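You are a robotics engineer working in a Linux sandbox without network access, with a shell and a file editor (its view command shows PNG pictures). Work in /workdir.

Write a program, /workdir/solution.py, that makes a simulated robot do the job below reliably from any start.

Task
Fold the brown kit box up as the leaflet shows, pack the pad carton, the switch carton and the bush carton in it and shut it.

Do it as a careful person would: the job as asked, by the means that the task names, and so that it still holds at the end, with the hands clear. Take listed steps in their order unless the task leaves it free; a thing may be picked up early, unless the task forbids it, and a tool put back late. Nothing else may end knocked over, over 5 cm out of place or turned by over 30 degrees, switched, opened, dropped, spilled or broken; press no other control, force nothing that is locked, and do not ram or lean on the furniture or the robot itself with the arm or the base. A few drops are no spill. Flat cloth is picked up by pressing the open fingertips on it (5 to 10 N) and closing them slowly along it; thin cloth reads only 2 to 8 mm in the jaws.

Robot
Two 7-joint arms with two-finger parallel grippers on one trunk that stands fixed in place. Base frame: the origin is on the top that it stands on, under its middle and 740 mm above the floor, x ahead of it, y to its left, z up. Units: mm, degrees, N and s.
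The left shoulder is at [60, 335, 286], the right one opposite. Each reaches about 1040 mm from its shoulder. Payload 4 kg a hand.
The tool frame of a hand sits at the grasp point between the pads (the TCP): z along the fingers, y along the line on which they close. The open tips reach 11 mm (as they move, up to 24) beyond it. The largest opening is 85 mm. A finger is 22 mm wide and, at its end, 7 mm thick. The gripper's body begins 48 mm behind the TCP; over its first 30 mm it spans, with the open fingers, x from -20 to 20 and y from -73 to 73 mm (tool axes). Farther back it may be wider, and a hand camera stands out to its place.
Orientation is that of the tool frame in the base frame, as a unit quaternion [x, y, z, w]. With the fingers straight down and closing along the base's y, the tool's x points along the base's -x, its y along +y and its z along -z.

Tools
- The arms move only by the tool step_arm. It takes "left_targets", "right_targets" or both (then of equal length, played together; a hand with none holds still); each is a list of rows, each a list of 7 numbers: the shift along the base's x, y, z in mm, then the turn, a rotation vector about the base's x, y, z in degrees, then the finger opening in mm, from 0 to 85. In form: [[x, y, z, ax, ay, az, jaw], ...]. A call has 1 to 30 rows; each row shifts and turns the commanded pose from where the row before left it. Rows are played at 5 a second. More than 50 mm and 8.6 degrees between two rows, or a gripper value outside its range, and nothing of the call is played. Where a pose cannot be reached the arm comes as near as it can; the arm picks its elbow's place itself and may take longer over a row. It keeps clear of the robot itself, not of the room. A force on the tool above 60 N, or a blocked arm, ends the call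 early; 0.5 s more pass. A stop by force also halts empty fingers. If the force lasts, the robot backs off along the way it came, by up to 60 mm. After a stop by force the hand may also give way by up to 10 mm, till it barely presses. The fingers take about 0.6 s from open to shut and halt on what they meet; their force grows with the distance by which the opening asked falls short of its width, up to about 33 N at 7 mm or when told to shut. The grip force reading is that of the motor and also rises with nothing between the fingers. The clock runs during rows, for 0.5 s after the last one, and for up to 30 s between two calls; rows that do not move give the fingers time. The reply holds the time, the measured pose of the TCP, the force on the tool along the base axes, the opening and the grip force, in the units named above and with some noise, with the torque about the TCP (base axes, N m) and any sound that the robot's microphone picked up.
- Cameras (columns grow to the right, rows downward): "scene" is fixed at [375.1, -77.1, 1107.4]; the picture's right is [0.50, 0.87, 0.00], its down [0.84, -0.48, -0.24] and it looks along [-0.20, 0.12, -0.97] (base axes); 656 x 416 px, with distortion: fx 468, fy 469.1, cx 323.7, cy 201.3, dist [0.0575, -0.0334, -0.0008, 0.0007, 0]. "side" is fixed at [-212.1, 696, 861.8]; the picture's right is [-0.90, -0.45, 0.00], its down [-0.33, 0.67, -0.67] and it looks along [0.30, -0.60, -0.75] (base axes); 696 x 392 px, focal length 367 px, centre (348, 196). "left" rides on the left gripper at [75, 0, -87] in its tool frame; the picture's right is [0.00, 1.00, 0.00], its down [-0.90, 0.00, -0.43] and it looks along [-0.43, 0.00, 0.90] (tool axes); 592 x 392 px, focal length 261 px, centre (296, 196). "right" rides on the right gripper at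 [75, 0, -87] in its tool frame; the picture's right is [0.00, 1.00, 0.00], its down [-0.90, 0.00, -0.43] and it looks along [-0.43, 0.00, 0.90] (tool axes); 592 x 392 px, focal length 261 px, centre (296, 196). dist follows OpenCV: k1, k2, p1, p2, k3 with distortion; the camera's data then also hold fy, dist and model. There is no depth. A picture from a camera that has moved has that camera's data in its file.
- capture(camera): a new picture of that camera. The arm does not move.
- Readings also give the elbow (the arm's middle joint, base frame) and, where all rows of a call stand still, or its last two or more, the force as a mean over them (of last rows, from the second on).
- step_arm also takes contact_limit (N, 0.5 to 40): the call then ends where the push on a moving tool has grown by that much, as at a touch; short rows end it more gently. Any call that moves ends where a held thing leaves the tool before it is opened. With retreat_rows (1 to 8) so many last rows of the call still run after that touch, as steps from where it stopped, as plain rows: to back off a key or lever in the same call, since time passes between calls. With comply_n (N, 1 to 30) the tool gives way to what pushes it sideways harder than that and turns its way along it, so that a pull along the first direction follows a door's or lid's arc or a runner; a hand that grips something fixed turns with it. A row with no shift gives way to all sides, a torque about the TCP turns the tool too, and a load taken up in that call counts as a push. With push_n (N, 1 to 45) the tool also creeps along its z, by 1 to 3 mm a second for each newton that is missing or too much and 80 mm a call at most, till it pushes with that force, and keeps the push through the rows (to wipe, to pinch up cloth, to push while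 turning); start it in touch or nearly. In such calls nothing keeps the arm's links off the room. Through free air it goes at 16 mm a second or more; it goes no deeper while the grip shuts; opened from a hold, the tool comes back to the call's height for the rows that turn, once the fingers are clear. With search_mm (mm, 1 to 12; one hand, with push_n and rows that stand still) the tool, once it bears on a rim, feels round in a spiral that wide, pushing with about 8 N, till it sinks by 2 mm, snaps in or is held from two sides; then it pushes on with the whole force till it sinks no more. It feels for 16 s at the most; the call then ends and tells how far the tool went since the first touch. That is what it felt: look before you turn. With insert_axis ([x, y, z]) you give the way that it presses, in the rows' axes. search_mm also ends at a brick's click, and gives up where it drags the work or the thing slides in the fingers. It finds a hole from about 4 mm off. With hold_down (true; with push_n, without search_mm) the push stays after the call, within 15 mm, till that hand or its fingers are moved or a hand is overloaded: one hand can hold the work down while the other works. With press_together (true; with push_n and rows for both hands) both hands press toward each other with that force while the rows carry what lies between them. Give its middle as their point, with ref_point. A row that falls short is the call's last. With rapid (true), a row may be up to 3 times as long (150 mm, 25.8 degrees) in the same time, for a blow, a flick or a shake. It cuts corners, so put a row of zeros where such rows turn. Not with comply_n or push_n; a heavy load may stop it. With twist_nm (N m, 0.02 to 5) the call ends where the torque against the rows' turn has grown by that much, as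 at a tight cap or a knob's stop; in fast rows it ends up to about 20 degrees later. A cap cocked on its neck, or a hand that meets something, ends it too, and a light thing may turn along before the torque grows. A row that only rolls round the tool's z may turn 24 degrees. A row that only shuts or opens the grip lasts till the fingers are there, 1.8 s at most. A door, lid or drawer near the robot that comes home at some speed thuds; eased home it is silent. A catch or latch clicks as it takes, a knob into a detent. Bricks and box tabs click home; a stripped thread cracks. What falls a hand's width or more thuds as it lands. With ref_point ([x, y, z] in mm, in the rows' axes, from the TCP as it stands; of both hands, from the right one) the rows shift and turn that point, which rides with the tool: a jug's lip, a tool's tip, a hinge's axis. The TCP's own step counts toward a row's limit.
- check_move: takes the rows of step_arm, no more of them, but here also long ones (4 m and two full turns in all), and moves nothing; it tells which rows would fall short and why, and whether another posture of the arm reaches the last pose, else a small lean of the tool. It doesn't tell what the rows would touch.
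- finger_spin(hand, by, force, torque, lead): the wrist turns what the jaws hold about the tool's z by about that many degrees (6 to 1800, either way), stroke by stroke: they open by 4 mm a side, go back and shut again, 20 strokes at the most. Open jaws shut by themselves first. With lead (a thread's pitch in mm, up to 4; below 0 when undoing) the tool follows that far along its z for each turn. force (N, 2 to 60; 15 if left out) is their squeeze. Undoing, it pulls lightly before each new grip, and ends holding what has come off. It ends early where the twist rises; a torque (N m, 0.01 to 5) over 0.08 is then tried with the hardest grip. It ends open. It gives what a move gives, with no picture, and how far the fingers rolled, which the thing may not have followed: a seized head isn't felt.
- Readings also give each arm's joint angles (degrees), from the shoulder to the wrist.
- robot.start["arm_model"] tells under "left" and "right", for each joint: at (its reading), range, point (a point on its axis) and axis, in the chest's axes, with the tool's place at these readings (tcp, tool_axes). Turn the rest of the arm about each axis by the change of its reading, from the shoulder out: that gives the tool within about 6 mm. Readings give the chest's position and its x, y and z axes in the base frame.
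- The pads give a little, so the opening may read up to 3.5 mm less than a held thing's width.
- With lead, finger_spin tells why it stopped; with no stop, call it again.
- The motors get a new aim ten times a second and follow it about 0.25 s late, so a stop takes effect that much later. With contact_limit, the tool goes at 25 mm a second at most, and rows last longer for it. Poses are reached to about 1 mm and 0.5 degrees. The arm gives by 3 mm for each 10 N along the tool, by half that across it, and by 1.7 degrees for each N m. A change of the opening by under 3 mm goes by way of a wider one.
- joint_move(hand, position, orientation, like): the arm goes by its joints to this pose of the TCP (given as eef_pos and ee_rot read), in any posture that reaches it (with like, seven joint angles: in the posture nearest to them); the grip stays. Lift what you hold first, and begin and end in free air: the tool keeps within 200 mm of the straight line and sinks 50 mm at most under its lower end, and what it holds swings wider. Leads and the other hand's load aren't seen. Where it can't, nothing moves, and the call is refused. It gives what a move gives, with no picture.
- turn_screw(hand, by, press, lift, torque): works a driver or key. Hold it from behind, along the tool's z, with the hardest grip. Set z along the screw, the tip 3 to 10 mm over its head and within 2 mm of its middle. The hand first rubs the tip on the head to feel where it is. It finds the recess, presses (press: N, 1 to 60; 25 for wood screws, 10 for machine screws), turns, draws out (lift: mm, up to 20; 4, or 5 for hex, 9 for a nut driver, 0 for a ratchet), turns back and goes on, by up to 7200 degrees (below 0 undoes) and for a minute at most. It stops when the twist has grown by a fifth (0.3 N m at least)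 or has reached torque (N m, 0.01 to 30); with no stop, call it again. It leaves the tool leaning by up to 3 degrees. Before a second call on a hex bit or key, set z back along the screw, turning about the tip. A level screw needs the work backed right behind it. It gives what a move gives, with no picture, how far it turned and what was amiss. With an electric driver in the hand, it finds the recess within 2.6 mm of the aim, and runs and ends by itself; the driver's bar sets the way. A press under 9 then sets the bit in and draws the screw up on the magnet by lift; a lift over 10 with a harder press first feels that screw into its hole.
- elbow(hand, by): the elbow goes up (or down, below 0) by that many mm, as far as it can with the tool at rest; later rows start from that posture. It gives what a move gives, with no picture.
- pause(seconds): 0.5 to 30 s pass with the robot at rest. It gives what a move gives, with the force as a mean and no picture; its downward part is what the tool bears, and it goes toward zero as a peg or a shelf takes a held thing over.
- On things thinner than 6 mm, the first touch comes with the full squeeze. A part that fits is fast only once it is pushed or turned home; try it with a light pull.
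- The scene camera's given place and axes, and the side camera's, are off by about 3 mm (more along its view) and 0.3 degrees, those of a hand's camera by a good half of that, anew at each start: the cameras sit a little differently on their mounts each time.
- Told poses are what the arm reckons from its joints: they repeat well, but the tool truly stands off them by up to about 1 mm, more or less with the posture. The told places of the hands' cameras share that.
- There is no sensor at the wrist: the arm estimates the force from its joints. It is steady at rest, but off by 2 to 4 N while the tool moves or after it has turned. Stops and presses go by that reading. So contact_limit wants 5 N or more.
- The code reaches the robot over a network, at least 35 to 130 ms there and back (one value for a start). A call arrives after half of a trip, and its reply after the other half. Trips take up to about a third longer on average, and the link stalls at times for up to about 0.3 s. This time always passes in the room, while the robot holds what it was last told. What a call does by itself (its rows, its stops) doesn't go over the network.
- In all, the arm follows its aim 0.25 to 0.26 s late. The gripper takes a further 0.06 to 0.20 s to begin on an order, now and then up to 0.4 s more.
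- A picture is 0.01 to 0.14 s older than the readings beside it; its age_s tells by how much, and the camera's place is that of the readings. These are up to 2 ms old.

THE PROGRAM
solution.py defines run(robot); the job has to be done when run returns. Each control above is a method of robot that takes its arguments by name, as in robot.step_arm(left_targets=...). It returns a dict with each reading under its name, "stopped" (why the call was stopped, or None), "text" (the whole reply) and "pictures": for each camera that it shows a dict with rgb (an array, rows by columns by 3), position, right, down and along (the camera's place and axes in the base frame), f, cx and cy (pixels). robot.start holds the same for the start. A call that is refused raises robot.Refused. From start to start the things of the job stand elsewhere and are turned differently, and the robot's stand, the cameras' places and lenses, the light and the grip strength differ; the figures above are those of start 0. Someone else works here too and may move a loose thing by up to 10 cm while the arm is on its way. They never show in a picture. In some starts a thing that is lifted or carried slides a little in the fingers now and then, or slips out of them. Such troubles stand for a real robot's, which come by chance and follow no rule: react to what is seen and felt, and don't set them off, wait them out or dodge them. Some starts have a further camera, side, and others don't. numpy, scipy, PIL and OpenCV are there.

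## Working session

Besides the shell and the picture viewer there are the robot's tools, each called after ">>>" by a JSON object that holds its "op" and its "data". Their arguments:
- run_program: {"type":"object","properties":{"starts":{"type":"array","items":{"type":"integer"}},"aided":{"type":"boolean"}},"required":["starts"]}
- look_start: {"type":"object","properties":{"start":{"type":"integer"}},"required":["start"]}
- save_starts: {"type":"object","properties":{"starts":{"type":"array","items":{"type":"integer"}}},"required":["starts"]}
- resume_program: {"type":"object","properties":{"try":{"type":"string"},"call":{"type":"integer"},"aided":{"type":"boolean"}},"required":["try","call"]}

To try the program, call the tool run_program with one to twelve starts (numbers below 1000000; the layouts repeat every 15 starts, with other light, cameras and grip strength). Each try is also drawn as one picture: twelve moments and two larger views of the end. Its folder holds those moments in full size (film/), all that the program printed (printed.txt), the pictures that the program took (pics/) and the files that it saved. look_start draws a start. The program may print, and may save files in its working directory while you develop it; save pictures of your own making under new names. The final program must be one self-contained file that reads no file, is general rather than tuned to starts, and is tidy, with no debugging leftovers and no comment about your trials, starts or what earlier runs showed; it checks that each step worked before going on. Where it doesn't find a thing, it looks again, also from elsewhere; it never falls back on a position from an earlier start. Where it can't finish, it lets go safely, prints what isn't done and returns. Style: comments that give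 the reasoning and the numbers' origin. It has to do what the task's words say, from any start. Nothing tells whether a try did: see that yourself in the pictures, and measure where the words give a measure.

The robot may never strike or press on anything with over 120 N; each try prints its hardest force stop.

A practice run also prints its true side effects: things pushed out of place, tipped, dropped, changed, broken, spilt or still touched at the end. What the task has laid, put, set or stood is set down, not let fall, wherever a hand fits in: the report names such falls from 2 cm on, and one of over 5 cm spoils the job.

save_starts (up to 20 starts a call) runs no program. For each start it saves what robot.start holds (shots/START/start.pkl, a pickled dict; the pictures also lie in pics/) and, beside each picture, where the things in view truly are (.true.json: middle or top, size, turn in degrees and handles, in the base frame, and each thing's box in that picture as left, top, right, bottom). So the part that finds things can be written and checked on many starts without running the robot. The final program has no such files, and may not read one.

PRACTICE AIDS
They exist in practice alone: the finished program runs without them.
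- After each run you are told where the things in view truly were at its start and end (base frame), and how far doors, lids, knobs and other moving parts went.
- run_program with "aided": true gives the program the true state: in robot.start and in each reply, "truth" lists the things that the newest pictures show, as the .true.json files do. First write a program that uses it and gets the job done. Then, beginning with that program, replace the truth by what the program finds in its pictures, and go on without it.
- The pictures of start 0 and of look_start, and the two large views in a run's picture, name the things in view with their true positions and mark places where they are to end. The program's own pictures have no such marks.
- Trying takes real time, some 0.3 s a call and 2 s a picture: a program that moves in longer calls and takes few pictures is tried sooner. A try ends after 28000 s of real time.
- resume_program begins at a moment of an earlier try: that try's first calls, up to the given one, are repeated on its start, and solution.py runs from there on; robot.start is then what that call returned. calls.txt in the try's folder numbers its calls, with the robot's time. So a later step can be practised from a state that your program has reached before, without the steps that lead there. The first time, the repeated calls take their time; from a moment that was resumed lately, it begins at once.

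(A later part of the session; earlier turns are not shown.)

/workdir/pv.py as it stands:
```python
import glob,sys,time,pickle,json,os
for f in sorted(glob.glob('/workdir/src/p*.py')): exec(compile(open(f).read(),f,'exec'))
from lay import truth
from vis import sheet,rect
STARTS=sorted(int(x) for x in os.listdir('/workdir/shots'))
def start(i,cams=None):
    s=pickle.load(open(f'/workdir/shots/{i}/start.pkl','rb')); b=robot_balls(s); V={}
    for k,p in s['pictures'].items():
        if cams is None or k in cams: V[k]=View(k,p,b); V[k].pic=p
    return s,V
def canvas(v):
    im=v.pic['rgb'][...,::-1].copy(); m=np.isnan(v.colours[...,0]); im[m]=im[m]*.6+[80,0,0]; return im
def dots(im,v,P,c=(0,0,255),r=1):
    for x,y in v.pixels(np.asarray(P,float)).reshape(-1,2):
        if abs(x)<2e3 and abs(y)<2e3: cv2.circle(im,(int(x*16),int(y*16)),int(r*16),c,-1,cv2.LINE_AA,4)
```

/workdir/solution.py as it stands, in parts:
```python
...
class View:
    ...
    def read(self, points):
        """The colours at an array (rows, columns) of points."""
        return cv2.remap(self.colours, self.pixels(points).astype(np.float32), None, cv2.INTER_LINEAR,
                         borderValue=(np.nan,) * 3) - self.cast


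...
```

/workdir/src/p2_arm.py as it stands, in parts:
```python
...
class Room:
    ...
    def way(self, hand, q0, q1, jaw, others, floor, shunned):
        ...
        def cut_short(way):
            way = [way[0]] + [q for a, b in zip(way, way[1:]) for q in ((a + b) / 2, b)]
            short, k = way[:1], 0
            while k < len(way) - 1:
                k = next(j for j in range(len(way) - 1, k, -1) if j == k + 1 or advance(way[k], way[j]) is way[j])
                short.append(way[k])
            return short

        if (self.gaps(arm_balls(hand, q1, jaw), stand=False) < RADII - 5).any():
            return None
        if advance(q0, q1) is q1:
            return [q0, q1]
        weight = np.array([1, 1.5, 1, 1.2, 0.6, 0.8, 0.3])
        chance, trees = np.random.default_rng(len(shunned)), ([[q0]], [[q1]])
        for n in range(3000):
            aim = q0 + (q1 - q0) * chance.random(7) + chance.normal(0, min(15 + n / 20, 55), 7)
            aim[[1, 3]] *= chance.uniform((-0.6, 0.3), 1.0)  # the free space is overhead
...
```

```bash
cd /workdir; cat prim.py e.py tmp/cfg.py; cat an lg
```

```text
# ---------------------------------------------------------------- development harness
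import pickle,time,traceback
LOG=open('log.txt','w'); REC=[]; MAXFAIL=8; MAXCALLS=1500; SKIP=0
def log(*a,**k): print(*a,file=LOG,**k); LOG.flush()
short=lambda k:''.join(w[:2] for w in k.split())
ints=lambda p:[int(round(float(x))) for x in p]
class Spy:
    def __init__(s,robot): s.r=robot; s.start=robot.start; s.Refused=robot.Refused; s.th={}; s.fresh=set(); s.n=0; s.shot={}; s.take(robot.start); s.start=dict(robot.start); s.fix()
    def fix(s):
        if s.start['time_s']>3:
            s.start['pictures']={}
            for c in('scene','side','left','right'):
                try: s.start['pictures'].update(s.capture(camera=c)['pictures'])
                except s.Refused: pass
    def take(s,r):
        t=r.get('truth') or []
        if isinstance(t,dict): t=t['things']
        for x in t: k=x['name'].replace('brown kit box ','').replace('lid wing','wing').replace('lid flap','flap'); s.th[k]=x; s.fresh.add(k)
        for x in t:
            if x['name']=='brown kit box' and x['tilt']>3: x['centre']=list(x['centre']-rz(x['yaw'])@Y*(86.9*(1-cos(x['tilt']))))
    def __getattr__(s,name):
        def call(**k):
            s.n+=1
            if s.n>MAXCALLS: raise RuntimeError('too many calls')
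            r=getattr(s.r,name)(**k)
            if name=='capture':
                s.take(r); p=dict(r['pictures'][k['camera']]); p['rgb']=cv2.imencode('.png',p['rgb'])[1]; s.shot[k['camera']]=p
            else:
                s.fresh=set(); s.shot={}
                ex=[l.replace('the force on the tool','')[11:70] for l in r['text'].split('\n') if ('heard' in l or 'out of reach' in l or 'stopped' in l) and 'as much as was' not in l and not ('left the tool' in l and 'move_carton' not in str(traceback.extract_stack()))]
                if ex: log(' {#%d'%s.n,*ex,'}',end='')
            return r
        return call
D=lambda a,b:np.r_[a[0]-b[0],a[1]-b[1],wrap(a[2]-b[2])]
class W(Packer):
    last={}
    def record(s,kind,args):
        s.views(); r=s.robot
        REC.append(dict(kind=kind,args=args,n=r.n,reply={k:v for k,v in s.reply.items() if k not in('pictures','text','truth')},pics=r.shot,box=s.box and tuple(s.box),angles=dict(s.angles),
            cartons={k:tuple(c) for k,c in s.cartons.items()},cal=(s.cameras.part,s.cameras.state.copy(),{k:v.copy() for k,v in s.cameras.casts.items()}),th=dict(r.th),fresh=set(r.fresh)))
    def true(s,n):
        t=s.robot.th.get(n); return Place(*t['centre'][:2],t['yaw']) if n in s.robot.fresh else None
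    def survey(s):
        s.record('start',())
        if s.reply['time_s']>8: return s.resumed()
        v=s.views
        def views():
            s.views=v; s.pictured is s.reply or s.record('round',()); s.views=views; return v()
        s.views=views; super().survey(); s.views=v
        log('bench',ints(s.room.bench),*s.cameras.part,end=''); s.box_error(); [s.carton_error(n) for n in s.cartons]
    def resumed(s):
        s.room=Room(*map(Place._make,ROOMS[LAYOUT][1]))
        for h in HANDS: s.withdraw(h)
        s.home=dict(zip(HANDS,np.array(HOMES[LAYOUT],float)))
        V=s.views(); th=s.robot.th; at=lambda n:Place(*th[n]['centre'][:2],th[n]['yaw']); s.box=at('brown kit box'); s.angles=a={k:v for k,v in s.true_angles().items() if abs(v)>4}
        if th['brown kit box']['tilt']>20: a.update({'floor':th['brown kit box']['tilt'],'back wall':0})
        if max(a.get(k,0) for k in FRONT+LID)>80: a.update({k:90 for k in FRONT+('left front ear','right front ear','left side','right side') if k not in a})
        if max(a.get(k,0) for k in LID)>30: a.update({k:88 for k in ('left back ear','right back ear') if k not in a})
        if a.get('back wall',0)>20 and SKIP!=6: a.update({k:v for k,v in {'left wing':95,'right wing':95,'flap':62}.items() if k not in a})
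        for n in CARTONS:
            s.cartons[n]=s.lying(n,at(n+' carton') if n+' carton' in th else Place(*s.box.to_base([SLOTS[n],3,0])[:2],s.box.yaw+90))
        bare=s.room.places(25,[0])*[1,1,0]; s.cameras.balance(V,bare[np.min([s.room.inside(bare),s.room.gaps(bare),to_balls(bare,s.box.to_base(card_dots({})),0)],0)>30])
        [s.find_fallen(n,s.cartons[n].p) for n in CARTONS if th.get(n+' carton',{}).get('tilt',0)>10]
        done=lambda t:s.in_box(t.name) if t.name in SLOTS else a.get(t.name,0)>t.result[t.name]-9
        s.stages=s.stages[SKIP:] if SKIP else [g for g in([t for t in g if not done(t)] for g in s.stages) if g]
    def box_error(s):
        t=s.true('brown kit box')
        if t and shift_between(t,s.box)>6: log(' (ERR',ints(D(s.box,t)),')',end='')
        s.changes()
    def carton_error(s,n):
        t=s.true(n+' carton'); c=s.cartons[n]
        if t and norm(c.p-s.robot.th[n+' carton']['centre'])>6: log(' (ERR',n,ints(c.p-s.robot.th[n+' carton']['centre']),')',end='')
    def spot_box(s,doubtful=()):
        if not doubtful: s.record('box',())
        old=s.box; ok=super().spot_box(doubtful)
        if not ok: log(' UNSEEN#%d'%s.robot.n,end='')
        if shift_between(old,s.box)>9: log(' (box',ints(D(s.box,old)),')',end='')
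        s.box_error(); return ok
    def gauge(s,name,e,states,earlier=()):
        s.record('gauge',(name,e,states)); g=super().gauge(name,e,states,earlier); log(' g%d'%g,end=''); return g
    def see_carton(s,n):
        s.record('carton',(n,)); old=s.cartons[n].place
        try: super().see_carton(n)
        finally:
            if norm(D(s.cartons[n].place,old)[:2])>8: log(' (%s#%d'%(n,s.robot.n),ints(D(s.cartons[n].place,old)),')',end='')
            s.carton_error(n)
    def looks(s,*p):
        for k,v in enumerate(super().looks(*p)):
            if k: log(' LOOK#%d'%s.robot.n,end='')
            s.record('look',(k,))
            yield v
    def true_angles(s): return {k:v['now'] for k,v in s.robot.th.items() if 'now' in v and k in PANELS}
    def changes(s):
        ch={k:v for k,v in s.true_angles().items() if abs(v-s.last.get(k,0))>2 and v>-20}; s.last.update(ch); b=s.robot.th.get('brown kit box')
        if ch: log(' ->',' '.join(f"{short(k)}={v:.0f}" for k,v in ch.items()),end='')
        if b and b['tilt']>2: log(' TILT',b['tilt'],end='')
    def note(s,tag,*a):
        if tag=='step': return log('\n#%d t%.0f'%(s.robot.n,s.reply['time_s']),short(a[0]),ints(s.box),end=' ')
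        if tag=='plan': return log(a[0].hand[0]+str(a[0].way),'h%d'%a[0].hold,'%.1f'%a[1],end='')
        if tag=='move': return log('\n#%d MOVE'%s.robot.n,ints(s.box),ints(a[0]),end='')
        if tag=='carton': return log(' C',a[0],a[1][0],ints(a[2].place),end='')
        if tag=='way': return log(' way',*ints(a),end='')
        if tag=='drag': return log(' DRAG',a[0],a[1][0],end='')
        if tag=='fallen':
            s.record('fallen',a[:2]); t=s.robot.th.get(a[0]+' carton'); c=a[2]
            return log(' FALLEN#%d'%s.robot.n,a[0],c and ints([*s.box.from_base(c.p),acos(abs(c.R[2,2]))]),'true',t and ints([*s.box.from_base(t['centre']),t['tilt']]),end='')
        if tag=='refused': return log(' REFUSED',a[0],ints(s.joints(a[0])),ints(a[1]),ints(s.joints(OTHER[a[0]])),end='')
        if tag=='hop': return np.abs(s.joints(a[0])-a[1]).max()>28 and log(' HOPOFF',a[0],ints(a[1]),ints(s.joints(a[0])),ints(s.joints(OTHER[a[0]])),end='')
        if tag=='retry':
            s.last['fails']=s.last.get('fails',0)+1; log('\n#%d RETRY'%s.robot.n,a[0],end='')
            if s.last['fails']>MAXFAIL: raise Trouble('enough')
            return
        h=a[0]; B=rz(s.box.yaw)
        if tag=='pre' or tag=='put' and abs(a[1])<3: return
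        log(' |',tag,*ints(a[1:]),'F%s'%str(ints(B.T@s.force(h))).replace(' ',''),end='')
        if s.robot.th:
            s.robot.capture(camera=h); s.changes(); b=s.robot.th['brown kit box']; new=Place(*b['centre'][:2],b['yaw'])
            if shift_between(new,s.box)>9: log(' (at',ints([*s.box.from_base(b['centre'])[:2],new.yaw-s.box.yaw]),')',end='')
def harness(robot,cls):
    d=cls(Spy(robot))
    try: d.survey(); d.work(); d.go_home(); log('\nDONE t%.0f'%d.reply['time_s'])
    except Exception as e: log('\nFAILED',traceback.format_exc()[-700:] if not isinstance(e,Trouble) else e)
    finally: pickle.dump(REC,open('rec.pkl','wb'))
ROOMS=[([52.0, 162.0], [[-85.0, 155.0, 89.6], [-135.0, 97.5, 80.6]]), ([284.0, 333.0], [[310.0, 185.0, -134.9], [435.0, 195.0, -146.9]]), ([145.0, -140.0], [[-85.0, -150.0, 89.9], [-135.0, -165.0, 101.9]]), ([223.0, 270.0], [[235.0, 115.0, -135.0], [307.5, 135.0, -135.0]]), ([264.0, 379.0], [[300.0, 185.0, -135.1], [427.5, 202.5, -147.3]]), ([260.0, 400.0], [[305.0, 185.0, -135.3], [330.0, 157.5, -131.7]]), ([269.0, 377.0], [[305.0, 180.0, -135.3], [330.0, 142.5, -147.3]]), ([300.0, 343.0], [[305.0, 190.0, -135.0], [427.5, 187.5, -126.0]]), ([190.0, 145.0], [[-35.0, 185.0, 90.0], [-75.0, 105.0, 90.0]]), ([203.0, 127.0], [[-30.0, 210.0, 89.4], [-90.0, 165.0, 90.0]]), ([55.0, 159.0], [[-80.0, 200.0, 90.0], [-150.0, 105.0, 99.0]]), ([314.0, 388.0], [[310.0, 180.0, -134.7], [435.0, 165.0, -132.1]]), ([102.0, 167.0], [[-30.0, 195.0, 90.1], [-112.5, 270.0, 96.1]]), ([206.0, 135.0], [[-35.0, 195.0, 89.3], [-127.5, 120.0, 101.9]]), ([259.0, 337.0], [[310.0, 190.0, -135.1], [360.0, 120.0, -150.1]])]
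LAYOUT=0
def run(robot): harness(robot,W)
HOMES=[[[1, 23, -42, 82, 16, 81, 137], [-48, 38, -89, 92, 38, 88, 137]], [[-8, 27, 36, 77, -16, 82, -137], [52, 26, 1, 68, 0, 86, 129]], [[42, 25, -7, 87, 3, 68, 130], [10, 17, 46, 92, -13, 76, -143]], [[-21, 18, 23, 81, -7, 82, -137], [48, 22, 0, 73, 0, 86, 132]], [[2, 19, 39, 89, -12, 77, -142], [52, 26, 0, 72, 0, 82, 129]], [[18, 11, 48, 96, -8, 77, -150], [48, 22, 2, 73, -1, 85, 133]], [[-27, 22, 19, 81, -7, 78, -134], [54, 27, 3, 68, -1, 85, 129]], [[-37, 22, 6, 82, -2, 76, -136], [47, 25, 0, 89, 0, 66, 133]], [[-9, 19, -42, 97, 14, 69, 143], [-17, 16, -50, 88, 12, 81, 146]], [[-7, 19, -41, 93, 13, 73, 144], [-11, 18, -45, 90, 13, 78, 144]], [[30, 15, 53, 91, -12, 80, -156], [8, 23, -33, 83, 12, 78, 139]], [[-11, 12, 29, 88, -6, 82, -140], [52, 27, 0, 68, 0, 86, 128]], [[-8, 23, -28, 90, 12, 70, 157], [7, 24, -32, 90, 14, 70, 138]], [[-2, 24, -41, 94, 17, 68, 137], [-26, 30, -61, 87, 26, 79, 144]], [[-24, 26, 18, 85, -8, 71, -138], [46, 28, -6, 82, 3, 70, 127]]]
LAYOUT=1;SKIP=6;MAXCALLS=420;MAXFAIL=2
#!/usr/bin/env python3
# anomalies in the logs of a run
import sys,glob,re
for d in sorted(glob.glob('/workdir/runs/%s*'%sys.argv[1])):
    t=open(d+'/log.txt').read().replace(', ',','); out=[]
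    for l in t.split('\n'):
        if re.search('RETRY|FAILED|DONE|Error|File',l): out.append(l[:90]); continue
        x=re.findall(r'\((?:ERR|box|at) \[.*?\]|LOOK#\d+|UNSEEN#\d+|SIDE \w+|REFUSED|HOPOFF|TILT \S+|\{.*?\}',l); x=[y.strip('(') for y in x if 'k,click' not in y]
        x+=[m[0] for m in re.finditer(r'(?:pad|bush|switch)#\d+ \[(-?\d+),(-?\d+)',l) if abs(int(m[1]))+abs(int(m[2]))>20]
        if 'MOVE' in l: x=[l.split()[3]]+x
        if ' li ' in l: x+=re.findall(r'li=\d+ fl=\d+ g\d+|g\d+',l)
        if x: out.append(' '.join([l.split()[0],l.split()[2] if 'MOVE' not in l else 'M']+x))
    print(d.split('_')[-1],'side'*('side' in t[:60]),' | '.join(out))
#!/bin/bash
for d in $(ls -d /workdir/runs/* | tail -${1:-1} | head -${2:-99}); do echo "== ${d##*/}"; sed 's/, /,/g' $d/log.txt; echo; done
```

```bash
cd /workdir; sed -i 's/stand=False) < RADII - 5).any()/stand=False) < RADII - 20).any()/' src/p2_arm.py && ./build prim.py e.py && python3 -c "import ast;ast.parse(open('solution.py').read())"; cp -r src tmp/src_ctx10a
```

```text
(no output)
```

>>> {"op": "run_program", "data": {"starts": [105,62,53,54,61,63]}}

```text
start 105: the program ran to its end; ended at 1292 s after 755 calls; force stops 0; side effects: none; picture: runs/053_start105/film.png
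truly, at the start (base frame, mm): brown kit box middle [52.0, 162.0, 2.0], turned -4.0 degrees; pad carton middle [25.0, -186.0, 10.0], turned 47.0 degrees; brown kit box inside top [52.0, 163.0, 3.0], turned -4.0 degrees; switch carton middle [191.0, -61.0, 13.0], turned 117.0 degrees; bush carton middle [140.0, -169.0, 10.0], turned -41.0 degrees; brown kit box right side middle [175.0, 152.0, 2.0], turned to 0.0 degrees (shut 90.0, open 0.0); brown kit box right front ear middle [166.0, 40.0, 2.0], turned to -0.0 degrees (shut 90.0, open 0.0); brown kit box right back ear middle [183.0, 265.0, 2.0], turned to 0.0 degrees (shut 90.0, open 0.0); brown kit box right lid wing middle [181.0, 377.0, 2.0], turned to 0.0 degrees (shut 90.0, open 0.0)
truly, at the end (base frame, mm): brown kit box middle [127.0, 105.0, 2.0], turned -125.0 degrees; brown kit box back wall middle [199.0, 55.0, 28.0], turned to 87.7 degrees (shut 90.0, open 0.0); brown kit box left lid wing middle [182.0, 177.0, 32.0], turned to 93.9 degrees (shut 90.0, open 0.0); brown kit box left side middle [182.0, 185.0, 28.0], turned to 89.8 degrees (shut 90.0, open 0.0); brown kit box lid middle [132.0, 101.0, 53.0], turned to 93.3 degrees (shut 90.0, open 0.0); brown kit box wall top middle [58.0, 153.0, 55.0], turned to 86.4 degrees (shut 90.0, open 0.0); brown kit box right lid wing middle [78.0, 29.0, 32.0], turned to 94.1 degrees (shut 90.0, open 0.0); brown kit box inner wall middle [61.0, 151.0, 29.0], turned to 92.8 degrees (shut 90.0, open 0.0); brown kit box right side middle [71.0, 26.0, 28.0], turned to 89.4 degrees (shut 90.0, open 0.0); brown kit box front wall middle [55.0, 155.0, 28.0], turned to 89.5 degrees (shut 90.0, open 0.0)
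truly, parts that move: brown kit box right side turns from 90 (shut) to 0 (open) degrees: 0 at the start, 0 to 157.8 on the way, 89.4 at the end; brown kit box right front ear turns from 90 (shut) to 0 (open) degrees: -0 at the start, -67.9 to 145.5 on the way, 89.6 at the end; brown kit box right back ear turns from 90 (shut) to 0 (open) degrees: 0 at the start, -67.9 to 148.8 on the way, 89.5 at the end; brown kit box right lid wing turns from 90 (shut) to 0 (open) degrees: 0 at the start, 0 to 162.5 on the way, 94.1 at the end; brown kit box inner wall turns from 90 (shut) to 0 (open) degrees: -0 at the start, -0 to 127.4 on the way, 92.8 at the end; brown kit box wall top turns from 90 (shut) to 0 (open) degrees: -0 at the start, -0 to 90 on the way, 86.4 at the end; brown kit box front wall turns from 90 (shut) to 0 (open) degrees: -0 at the start, -0.1 to 90.6 on the way, 89.5 at the end; brown kit box left front ear turns from 90 (shut) to 0 (open) degrees: -0 at the start, -61.8 to 146.9 on the way, 89.6 at the end

start 62: the program ran to its end; ended at 1068 s after 641 calls; force stops 0; side effects: none; picture: runs/053_start62/film.png
truly, at the start (base frame, mm): brown kit box middle [145.0, -140.0, 2.0], turned 2.0 degrees; pad carton middle [35.0, -564.0, 10.0], turned 75.0 degrees; brown kit box inside top [145.0, -138.0, 3.0], turned 2.0 degrees; switch carton middle [180.0, -418.0, 13.0], turned -165.0 degrees; bush carton middle [178.0, -551.0, 10.0], turned 155.0 degrees; brown kit box right back ear middle [265.0, -24.0, 2.0], turned to 0.0 degrees (shut 90.0, open 0.0); brown kit box right side middle [268.0, -137.0, 2.0], turned to 0.0 degrees (shut 90.0, open 0.0); brown kit box right front ear middle [271.0, -249.0, 2.0],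 turned to -0.0 degrees (shut 90.0, open 0.0); brown kit box right lid wing middle [251.0, 88.0, 2.0], turned to 0.0 degrees (shut 90.0, open 0.0)
truly, at the end (base frame, mm): brown kit box middle [116.0, -126.0, 2.0], turned -56.0 degrees; brown kit box back wall middle [189.0, -77.0, 28.0], turned to 87.7 degrees (shut 90.0, open 0.0)
truly, parts that move: brown kit box right back ear turns from 90 (shut) to 0 (open) degrees: 0 at the start, -65.4 to 155 on the way, 89.5 at the end; brown kit box right side turns from 90 (shut) to 0 (open) degrees: 0 at the start, 0 to 157 on the way, 89.6 at the end; brown kit box right front ear turns from 90 (shut) to 0 (open) degrees: -0 at the start, -65.4 to 148.1 on the way, 89.6 at the end; brown kit box right lid wing turns from 90 (shut) to 0 (open) degrees: 0 at the start, -1 to 166.8 on the way, 96.4 at the end; brown kit box back wall turns from 90 (shut) to 0 (open) degrees: -0 at the start, -0.4 to 90.5 on the way, 87.7 at the end; brown kit box front wall turns from 90 (shut) to 0 (open) degrees: -0 at the start, -0.1 to 90.6 on the way, 89.5 at the end; brown kit box wall top turns from 90 (shut) to 0 (open) degrees: -0 at the start, -0 to 89.9 on the way, 87.5 at the end; brown kit box inner wall turns from 90 (shut) to 0 (open) degrees: -0 at the start, -0 to 125.1 on the way, 91.8 at the end
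Trying again, as the switch carton didn't get to its place.

start 53: the program ran to its end; ended at 997 s after 599 calls; force stops 0; side effects: none; picture: runs/053_start53/film.png
truly, at the start (base frame, mm): brown kit box middle [190.0, 145.0, 2.0], turned -24.0 degrees; pad carton middle [162.0, -244.0, 10.0], turned 0.0 degrees; brown kit box inside top [191.0, 146.0, 3.0], turned -24.0 degrees; switch carton middle [184.0, -125.0, 13.0], turned -37.0 degrees; bush carton middle [280.0, -118.0, 10.0], turned 89.0 degrees; brown kit box right back ear middle [348.0, 198.0, 2.0], turned to 0.0 degrees (shut 90.0, open 0.0); brown kit box right lid wing middle [384.0, 305.0, 2.0], turned to 0.0 degrees (shut 90.0, open 0.0); brown kit box right side middle [303.0, 95.0, 2.0], turned to 0.0 degrees (shut 90.0, open 0.0); brown kit box lid middle [279.0, 347.0, 2.0], turned to -0.0 degrees (shut 90.0, open 0.0); brown kit box back wall middle [236.0, 248.0, 2.0], turned to -0.0 degrees (shut 90.0, open 0.0); brown kit box lid flap middle [321.0, 442.0, 2.0], turned to 0.0 degrees (shut 90.0, open 0.0); brown kit box right front ear middle [257.0, -8.0, 2.0], turned to -0.0 degrees (shut 90.0, open 0.0)
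truly, at the end (base frame, mm): brown kit box left lid wing middle [209.0, 161.0, 32.0], turned to 95.1 degrees (shut 90.0, open 0.0); brown kit box left side middle [209.0, 169.0, 28.0], turned to 89.7 degrees (shut 90.0, open 0.0); brown kit box back wall middle [231.0, 40.0, 28.0], turned to 87.7 degrees (shut 90.0, open 0.0); brown kit box lid middle [163.0, 84.0, 53.0], turned to 93.4 degrees (shut 90.0, open 0.0)
truly, parts that move: brown kit box right back ear turns from 90 (shut) to 0 (open) degrees: 0 at the start, -68.6 to 151 on the way, 89.6 at the end; brown kit box right lid wing turns from 90 (shut) to 0 (open) degrees: 0 at the start, 0 to 164 on the way, 95 at the end; brown kit box right side turns from 90 (shut) to 0 (open) degrees: 0 at the start, 0 to 158 on the way, 89.5 at the end; brown kit box lid turns from 90 (shut) to 0 (open) degrees: -0 at the start, -0.9 to 93.4 on the way, 93.4 at the end; brown kit box back wall turns from 90 (shut) to 0 (open) degrees: -0 at the start, -0.1 to 90.5 on the way, 87.7 at the end; brown kit box lid flap turns from 90 (shut) to 0 (open) degrees: 0 at the start, -1.3 to 107.1 on the way, 86.4 at the end; brown kit box right front ear turns from 90 (shut) to 0 (open) degrees: -0 at the start, -68.6 to 145.9 on the way, 89.6 at the end; brown kit box left lid wing turns from 90 (shut) to 0 (open) degrees: 0 at the start, 0 to 164.2 on the way, 95.1 at the end

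start 54: the program ran to its end; ended at 967 s after 587 calls; force stops 0; side effects: none; picture: runs/053_start54/film.png
truly, at the start (base frame, mm): brown kit box middle [203.0, 127.0, 2.0], turned -9.0 degrees; pad carton middle [13.0, -109.0, 10.0], turned -87.0 degrees; brown kit box inside top [204.0, 129.0, 3.0], turned -9.0 degrees; switch carton middle [125.0, -213.0, 13.0], turned -52.0 degrees; bush carton middle [267.0, -141.0, 10.0], turned 166.0 degrees; brown kit box right back ear middle [343.0, 218.0, 2.0], turned to 0.0 degrees (shut 90.0, open 0.0); brown kit box right side middle [325.0, 107.0, 2.0], turned to -0.0 degrees (shut 90.0, open 0.0); brown kit box right lid wing middle [351.0, 331.0, 2.0], turned to 0.0 degrees (shut 90.0, open 0.0); brown kit box right front ear middle [307.0, -4.0, 2.0], turned to -0.0 degrees (shut 90.0, open 0.0); brown kit box back wall middle [222.0, 239.0, 2.0], turned to -0.0 degrees (shut 90.0, open 0.0); brown kit box lid middle [239.0, 345.0, 2.0], turned to 0.0 degrees (shut 90.0, open 0.0); brown kit box lid flap middle [256.0, 448.0, 2.0], turned to 0.0 degrees (shut 90.0, open 0.0); brown kit box front wall middle [185.0, 15.0, 2.0], turned to -0.0 degrees (shut 90.0, open 0.0)
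truly, at the end (base frame, mm): brown kit box middle [262.0, -52.0, 2.0], turned 0.0 degrees; brown kit box right back ear middle [329.0, 31.0, 28.0], turned to 89.5 degrees (shut 90.0, open 0.0); brown kit box right lid wing middle [353.0, -48.0, 33.0], turned to 94.6 degrees (shut 90.0, open 0.0); brown kit box right side middle [359.0, -52.0, 28.0], turned to 89.7 degrees (shut 90.0, open 0.0); brown kit box back wall middle [262.0, 35.0, 28.0], turned to 87.7 degrees (shut 90.0, open 0.0); brown kit box wall top middle [263.0, -136.0, 55.0], turned to 84.0 degrees (shut 90.0, open 0.0); brown kit box lid middle [262.0, -45.0, 53.0], turned to 93.2 degrees (shut 90.0, open 0.0); brown kit box front wall middle [263.0, -139.0, 28.0], turned to 89.5 degrees (shut 90.0, open 0.0); brown kit box inner wall middle [263.0, -132.0, 29.0], turned to 95.1 degrees (shut 90.0, open 0.0); brown kit box lid flap middle [263.0, -127.0, 30.0], turned to 86.6 degrees (shut 90.0, open 0.0)
truly, parts that move: brown kit box right back ear turns from 90 (shut) to 0 (open) degrees: 0 at the start, -68.1 to 149.1 on the way, 89.5 at the end; brown kit box right side turns from 90 (shut) to 0 (open) degrees: -0 at the start, -0 to 157.8 on the way, 89.7 at the end; brown kit box right lid wing turns from 90 (shut) to 0 (open) degrees: 0 at the start, 0 to 163.9 on the way, 94.6 at the end; brown kit box right front ear turns from 90 (shut) to 0 (open) degrees: -0 at the start, -68.2 to 146.1 on the way, 89.6 at the end; brown kit box back wall turns from 90 (shut) to 0 (open) degrees: -0 at the start, -0.1 to 90.5 on the way, 87.7 at the end; brown kit box lid turns from 90 (shut) to 0 (open) degrees: 0 at the start, -1.6 to 93.2 on the way, 93.2 at the end; brown kit box lid flap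 turns from 90 (shut) to 0 (open) degrees: 0 at the start, -1.3 to 108.5 on the way, 86.6 at the end; brown kit box front wall turns from 90 (shut) to 0 (open) degrees: -0 at the start, -0.1 to 90.6 on the way, 89.5 at the end

start 61: the program ran to its end; ended at 1077 s after 681 calls; force stops 0; side effects: none; picture: runs/053_start61/film.png
truly, at the start (base frame, mm): brown kit box middle [284.0, 333.0, 2.0], turned 122.0 degrees; pad carton middle [409.0, 574.0, 10.0], turned 24.0 degrees; brown kit box inside top [283.0, 332.0, 3.0], turned 122.0 degrees; switch carton middle [563.0, 561.0, 13.0], turned 6.0 degrees; bush carton middle [322.0, 637.0, 10.0], turned -12.0 degrees; leaflet middle [483.0, 116.0, 133.0], turned -148.0 degrees; brown kit box right front ear middle [315.0, 497.0, 2.0], turned to -0.0 degrees (shut 90.0, open 0.0); brown kit box inner wall middle [431.0, 424.0, 2.0], turned to -0.0 degrees (shut 90.0, open 0.0); brown kit box wall top middle [406.0, 408.0, 2.0], turned to -0.0 degrees (shut 90.0, open 0.0); brown kit box front wall middle [381.0, 393.0, 2.0], turned to -0.0 degrees (shut 90.0, open 0.0); brown kit box right side middle [220.0, 438.0, 2.0], turned to 0.0 degrees (shut 90.0, open 0.0); brown kit box left back ear middle [254.0, 169.0, 2.0], turned to 0.0 degrees (shut 90.0, open 0.0); brown kit box left side middle [349.0, 228.0, 2.0], turned to 0.0 degrees (shut 90.0, open 0.0); brown kit box left front ear middle [445.0, 288.0, 2.0], turned to -0.0 degrees (shut 90.0, open 0.0); brown kit box left lid wing middle [153.0, 119.0, 2.0], turned to 0.0 degrees (shut 90.0, open 0.0); brown kit box right back ear middle [124.0, 378.0, 2.0], turned to 0.0 degrees (shut 90.0, open 0.0)
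truly, at the end (base frame, mm): brown kit box middle [262.0, 287.0, 2.0], turned -30.0 degrees; brown kit box inside top [263.0, 288.0, 3.0], turned -30.0 degrees; leaflet middle [483.0, 116.0, 133.0], turned -148.0 degrees; brown kit box back wall middle [307.0, 363.0, 28.0], turned to 87.7 degrees (shut 90.0, open 0.0); brown kit box right back ear middle [362.0, 325.0, 28.0], turned to 89.5 degrees (shut 90.0, open 0.0); brown kit box right front ear middle [278.0, 181.0, 28.0], turned to 89.6 degrees (shut 90.0, open 0.0); brown kit box lid middle [266.0, 293.0, 54.0], turned to 93.0 degrees (shut 90.0, open 0.0); brown kit box wall top middle [220.0, 215.0, 55.0], turned to 87.0 degrees (shut 90.0, open 0.0); brown kit box right side middle [345.0, 238.0, 28.0], turned to 89.8 degrees (shut 90.0, open 0.0); brown kit box right lid wing middle [342.0, 245.0, 33.0], turned to 96.1 degrees (shut 90.0, open 0.0); brown kit box left lid wing middle [186.0, 336.0, 33.0], turned to 94.8 degrees (shut 90.0, open 0.0); brown kit box front wall middle [218.0, 212.0, 28.0], turned to 89.5 degrees (shut 90.0, open 0.0); brown kit box lid flap middle [224.0, 222.0, 30.0], turned to 86.8 degrees (shut 90.0, open 0.0); brown kit box inner wall middle [222.0, 218.0, 29.0], turned to 92.2 degrees (shut 90.0, open 0.0); brown kit box left side middle [179.0, 336.0, 28.0], turned to 89.4 degrees (shut 90.0, open 0.0)
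truly, parts that move: brown kit box right front ear turns from 90 (shut) to 0 (open) degrees: -0 at the start, -42.9 to 145.1 on the way, 89.6 at the end; brown kit box inner wall turns from 90 (shut) to 0 (open) degrees: -0 at the start, -0 to 125.3 on the way, 92.2 at the end; brown kit box wall top turns from 90 (shut) to 0 (open) degrees: -0 at the start, -0 to 91.3 on the way, 87 at the end; brown kit box front wall turns from 90 (shut) to 0 (open) degrees: -0 at the start, -0.1 to 90.6 on the way, 89.5 at the end; brown kit box right side turns from 90 (shut) to 0 (open) degrees: 0 at the start, 0 to 150.4 on the way, 89.8 at the end; brown kit box left back ear turns from 90 (shut) to 0 (open) degrees: 0 at the start, -68.2 to 146.4 on the way, 89.5 at the end; brown kit box left side turns from 90 (shut) to 0 (open) degrees: 0 at the start, 0 to 157.8 on the way, 89.4 at the end; brown kit box left front ear turns from 90 (shut) to 0 (open) degrees: -0 at the start, -68.2 to 144.1 on the way, 89.6 at the end
Trying again, as the pad carton didn't get to its place.
Trying again, as the switch carton or the box isn't where it was.

start 63: the program ran to its end; ended at 1088 s after 697 calls; force stops 0; side effects: none; picture: runs/053_start63/film.png
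truly, at the start (base frame, mm): brown kit box middle [223.0, 270.0, 2.0], turned 136.0 degrees; pad carton middle [410.0, 511.0, 10.0], turned 24.0 degrees; brown kit box inside top [222.0, 268.0, 3.0], turned 136.0 degrees; switch carton middle [208.0, 522.0, 13.0], turned 160.0 degrees; bush carton middle [340.0, 572.0, 10.0], turned 104.0 degrees; leaflet middle [378.0, 64.0, 133.0], turned -134.0 degrees; brown kit box inner wall middle [342.0, 395.0, 2.0], turned to -0.0 degrees (shut 90.0, open 0.0); brown kit box wall top middle [321.0, 373.0, 2.0], turned to -0.0 degrees (shut 90.0, open 0.0); brown kit box front wall middle [301.0, 352.0, 2.0], turned to -0.0 degrees (shut 90.0, open 0.0); brown kit box right front ear middle [211.0, 436.0, 2.0], turned to -0.0 degrees (shut 90.0, open 0.0); brown kit box left front ear middle [389.0, 266.0, 2.0], turned to -0.0 degrees (shut 90.0, open 0.0); brown kit box left back ear middle [234.0, 103.0, 2.0], turned to 0.0 degrees (shut 90.0, open 0.0); brown kit box left side middle [312.0, 185.0, 2.0], turned to 0.0 degrees (shut 90.0, open 0.0); brown kit box left lid wing middle [149.0, 29.0, 2.0], turned to 0.0 degrees (shut 90.0, open 0.0); brown kit box right side middle [134.0, 355.0, 2.0], turned to 0.0 degrees (shut 90.0, open 0.0); brown kit box back wall middle [145.0, 188.0, 2.0], turned to -0.0 degrees (shut 90.0, open 0.0)
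truly, at the end (base frame, mm): brown kit box middle [277.0, 367.0, 2.0], turned 8.0 degrees; brown kit box inside top [277.0, 368.0, 3.0], turned 8.0 degrees; brown kit box right back ear middle [332.0, 459.0, 28.0], turned to 89.5 degrees (shut 90.0, open 0.0); brown kit box right lid wing middle [367.0, 384.0, 33.0], turned to 93.7 degrees (shut 90.0, open 0.0); brown kit box right side middle [373.0, 381.0, 28.0], turned to 89.9 degrees (shut 90.0, open 0.0); leaflet middle [378.0, 64.0, 133.0], turned -134.0 degrees; brown kit box lid middle [276.0, 374.0, 54.0], turned to 92.9 degrees (shut 90.0, open 0.0); brown kit box back wall middle [265.0, 454.0, 28.0], turned to 87.7 degrees (shut 90.0, open 0.0); brown kit box wall top middle [290.0, 284.0, 55.0], turned to 88.7 degrees (shut 90.0, open 0.0); brown kit box lid flap middle [288.0, 292.0, 31.0], turned to 86.8 degrees (shut 90.0, open 0.0); brown kit box inner wall middle [289.0, 288.0, 29.0], turned to 90.5 degrees (shut 90.0, open 0.0); brown kit box front wall middle [290.0, 281.0, 28.0], turned to 89.5 degrees (shut 90.0, open 0.0); brown kit box left lid wing middle [187.0, 357.0, 33.0], turned to 92.6 degrees (shut 90.0, open 0.0); brown kit box left side middle [182.0, 353.0, 28.0], turned to 89.4 degrees (shut 90.0, open 0.0)
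truly, parts that move: brown kit box inner wall turns from 90 (shut) to 0 (open) degrees: -0 at the start, -0 to 123.4 on the way, 90.5 at the end; brown kit box wall top turns from 90 (shut) to 0 (open) degrees: -0 at the start, -0 to 90.8 on the way, 88.7 at the end; brown kit box front wall turns from 90 (shut) to 0 (open) degrees: -0 at the start, -0.1 to 90.6 on the way, 89.5 at the end; brown kit box right front ear turns from 90 (shut) to 0 (open) degrees: -0 at the start, -63.2 to 144.8 on the way, 89.6 at the end; brown kit box left front ear turns from 90 (shut) to 0 (open) degrees: -0 at the start, -52 to 146.3 on the way, 89.6 at the end; brown kit box left back ear turns from 90 (shut) to 0 (open) degrees: 0 at the start, -52 to 156.3 on the way, 89.5 at the end; brown kit box left side turns from 90 (shut) to 0 (open) degrees: 0 at the start, 0 to 153.1 on the way, 89.4 at the end; brown kit box left lid wing turns from 90 (shut) to 0 (open) degrees: 0 at the start, 0 to 159.9 on the way, 92.6 at the end
Trying again, as the bush carton didn't get to its place.
```

```bash
cd /workdir; ./an 053; ./lg 6 1 | cut -c1-260
```

```text
start105 side #69 M [210,79,182] | #274 frwa box [-2,6,2] | #347 M [118,131,-122] | #697 M [130,103,-124] | #714 li g88 | DONE t1292
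start53 side #52 M [240,160,-15] | #162 frwa box [-3,-6,-2] | #232 M [140,132,240] | #544 M [160,86,-123] | #560 li g88 | DONE t997
start54 side #17 risi box [-6,1,-2] | #52 M [245,166,-11] | #227 M [265,-46,1] | #549 li g88 | DONE t967
start61 side #53 M [410,449,444] | #127 risi box [-5,-5,-4] | #203 frwa box [11,-4,-2] | #276 M [267,309,326] {#296 row 3 (left hand): the held thing left the tool; the comman } LOOK#312 LOOK#319 | #319 RETRY the pad carton didn't get to its place | #319 M [267,295,330] | #558 pa box [14,23,-1] pad#581 [13,22 | #581 sw box [-14,-19,0] | #591 RETRY the switch carton or the box isn't where it was | #596 sw pad#617 [11,21 | #639 li g90 | DONE t1076
start62  {#6 of {#6 ut of reach,approached as far as the arm can: row 3 (row 3 } | #54 M [220,-98,2] | #76 lesi box [6,0,2] | #169 frwa box [-2,-7,-2] | #239 M [120,-125,304] | #477 sw LOOK#500 LOOK#507 | #507 RETRY the switch carton didn't get to its place | #596 li g90 | DONE t1068
start63 side #17 M [404,470,136] box [-52,-51,0] box [-13,-12,0] | #154 lesi box [-6,10,3] | #273 M [418,428,439] | #320 M [305,349,399] | #571 bu {#599 row 9 (left hand): the held thing left the tool; the comman } LOOK#611 LOOK#618 | #618 RETRY the bush carton didn't get to its place | #640 M [277,371,368] | #656 li g89 | DONE t1088
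== 053_start105
bench [-85,150,90] scene right left side
#29 t47 risi [50,160,-4] r4 h92 0.6 g18 | top F[5,2,9] g90
#69 MOVE [46,161,-3] [210,79,182] C pad l [-84,-150,137] C switch l [-159,-250,163] C bush l [-158,-375,-41]
#180 t353 lesi [210,80,-177] l8 h144 1.0 g24 | top F[-3,-1,11] g88
#216 t405 lefrea [208,80,-178] r2 h41 1.0 | top F[1,-3,1] g86
#246 t450 rifrea [208,79,-178] r22 h55 0.5 | top F[-3,-5,1] g84
#274 t496 frwa [209,78,-178] l0 h86 1.0 g16 | over F[-1,2,2] | pull 3 F[0,15,4] | draw 5 F[-3,13,-2] {#313 k,click } | press F[-4,18,33] | more 8 -2 -1 F[-5,20,39] (box [-2,6,2] )
#320 t567 lebaea [206,84,-177] l6 h75 0.3 | top F[0,0,3] g88
#347 MOVE [206,81,-177] [118,131,-122]
#369 t656 ribaea [115,129,-122] l20 h99 0.6 | top F[0,1,-1] g88
#395 t694 fl [120,130,-123] r0 h146 0.9 g18 | top F[-3,6,4] g32
#434 t752 bawa [113,128,-121] l0 h171 0.8 | pinch 3 F[-1,-3,1] | top F[0,2,-8] g38 g18
#466 t811 lewi [115,131,-122] l9 h172 1.0 g20 | top F[0,2,5] g92
#502 t863 riwi [119,130,-123] l4 h169 0.4 way 388 133 g20 | top F[1,0,4] g96
#537 t911 fl [118,130,-122] l0 h172 0.8 way 524 241 | top F[-1,2,4] g60
#563 t948 fl [118,130,-122]  way 463 167 way 658 220 | rocked F[-4,0,3] way 312 573 g36
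#580 t972 pa [115,129,-121]  C pad l [118,129,-31]
#604 t1012 sw [115,129,-121]  C switch l [141,-124,-19] C switch r [87,80,-31]
#646 t1081 bu [115,130,-121]  C bush l [166,-124,4] C bush r [144,175,-31]
#697 MOVE [115,129,-122] [130,103,-124]
#714 t1213 li [128,102,-125] l8 h0 0.7 | wings F[-1,1,1] | stop F[0,2,1] | flap F[-1,-5,2] | down F[0,-3,7] | in F[-1,5,7] | shut F[0,0,0] g88
DONE t1292
```

View /workdir/runs/053_start105/film.png

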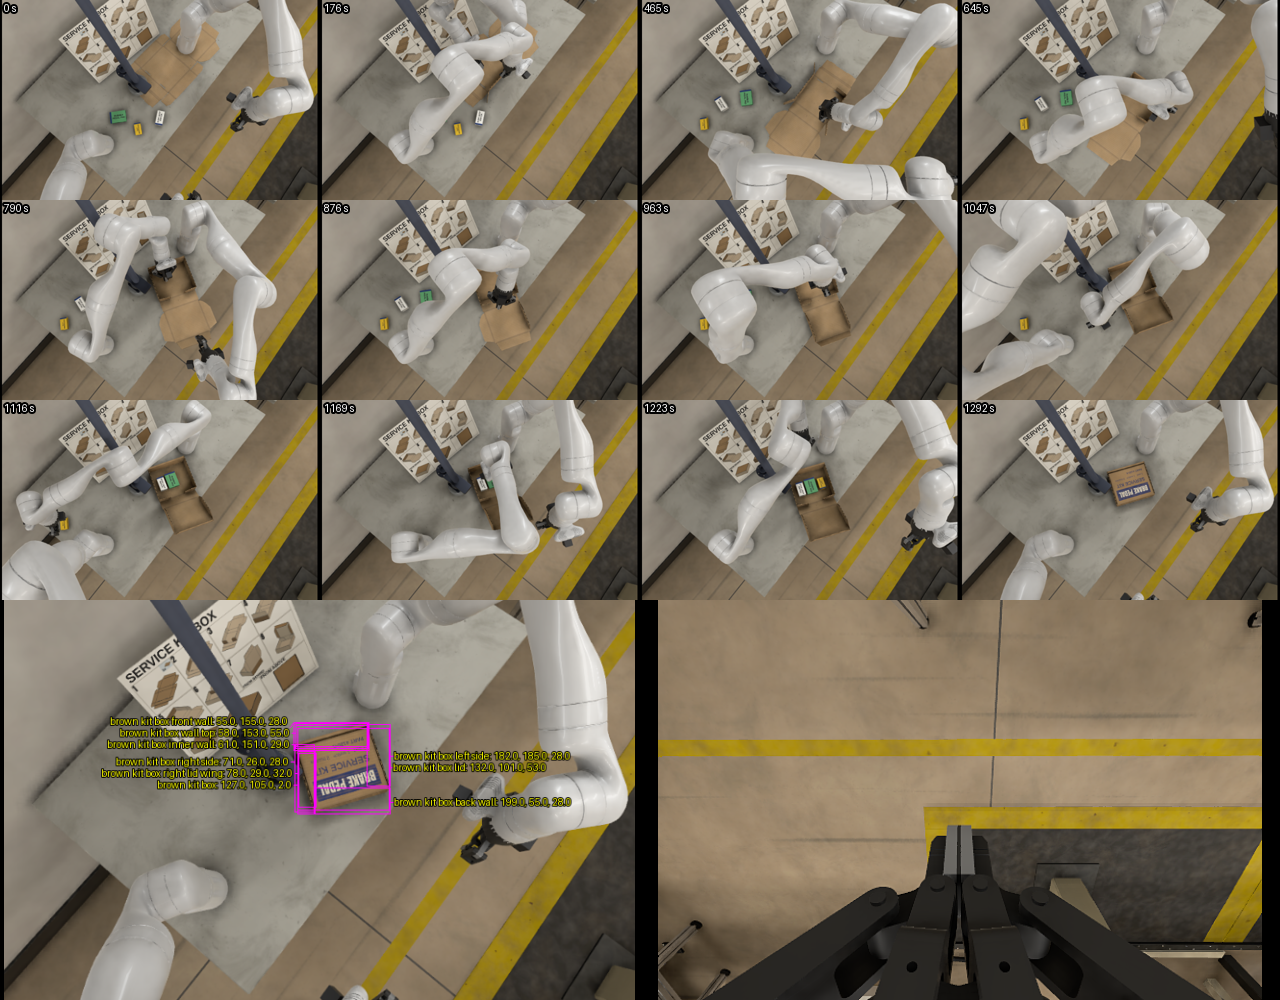

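```bash
cd /workdir; ls runs/053_start62/ runs/053_start62/film | head -40; ls runs/053_start62/pics | tail -8; cat rv.py | head -30
```

```text
runs/053_start62/:
calls.txt
film
film.png
log.txt
pics
printed.txt
rec.pkl
solution.py

runs/053_start62/film:
00_0s.png
01_98s.png
02_281s.png
03_439s.png
04_566s.png
05_678s.png
06_749s.png
07_803s.png
08_889s.png
09_938s.png
10_1000s.png
11_1068s.png
655_scene.json
655_scene.png
656_right.json
656_right.png
657_left.json
657_left.png
658_side.json
658_side.png
# recorded perception calls
from pv import *
def recs(run):
    return pickle.load(open(glob.glob(f'/workdir/runs/{run}/rec.pkl')[0],'rb'))
def rviews(r,cams=None):
    b=robot_balls(r['reply']); V={}
    for k,p in r['pics'].items():
        if cams is None or k in cams: p=dict(p); p['rgb']=cv2.imdecode(p['rgb'],1); V[k]=View(k,p,b); V[k].pic=p
    return V
def tplace(r,n='brown kit box'): t=r['th'][n]; return Place(*t['centre'][:2],t['yaw'])
def tangles(r): return {k:v['now'] for k,v in r['th'].items() if 'now' in v and k in PANELS}
if __name__=='__main__':
    R=recs(sys.argv[1]); ims=[]; k=float(sys.argv[3])
    for a in sys.argv[4:]:
        n,cams=a.split(':'); r=min(R,key=lambda r:abs(r['n']-int(n)))
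        for c in cams.split(','):
            if c in r['pics']: im=cv2.resize(cv2.imdecode(r['pics'][c]['rgb'],1)[...,::-1],None,fx=k,fy=k,interpolation=cv2.INTER_AREA); cv2.putText(im,f"{r['n']} {c}",(3,14),0,.5,(255,0,255),1); ims.append(im)
    sheet(ims,int(sys.argv[2]),'/workdir/tmp/a.jpg')
```

```bash
cd /workdir; ls runs/053_start62/pics | wc -l; cat > ends.py <<'E'
# crops of the last moments of each try, round the box
import sys,glob,cv2,numpy as np
rows=[]
for d in sorted(sum((glob.glob('/workdir/runs/%s*'%a) for a in sys.argv[1:]),[])):
    fs=sorted(glob.glob(d+'/film/[01][0-9]_*s.png'))
    end=cv2.imread(fs[-1]); b,g,r=[end[...,k].astype(int) for k in range(3)]
    blue=cv2.blur(((b>r+12)&(b>g+25)).astype(np.float32),(25,25)); y,x=np.unravel_index(blue.argmax(),blue.shape)
    ims=[cv2.resize(cv2.getRectSubPix(cv2.imread(f),(200,200),(float(x),float(y))),(210,210)) for f in fs[-3:]]
    cv2.putText(ims[0],d.split('start')[-1],(3,16),0,.55,(255,0,255),2); rows.append(np.hstack(ims))
if len(rows)%2: rows.append(0*rows[0])
cv2.imwrite('/workdir/tmp/a.jpg',np.vstack([np.hstack(rows[k:k+2]) for k in range(0,len(rows),2)]))
E
./py ends.py 053
```

```text
592
```

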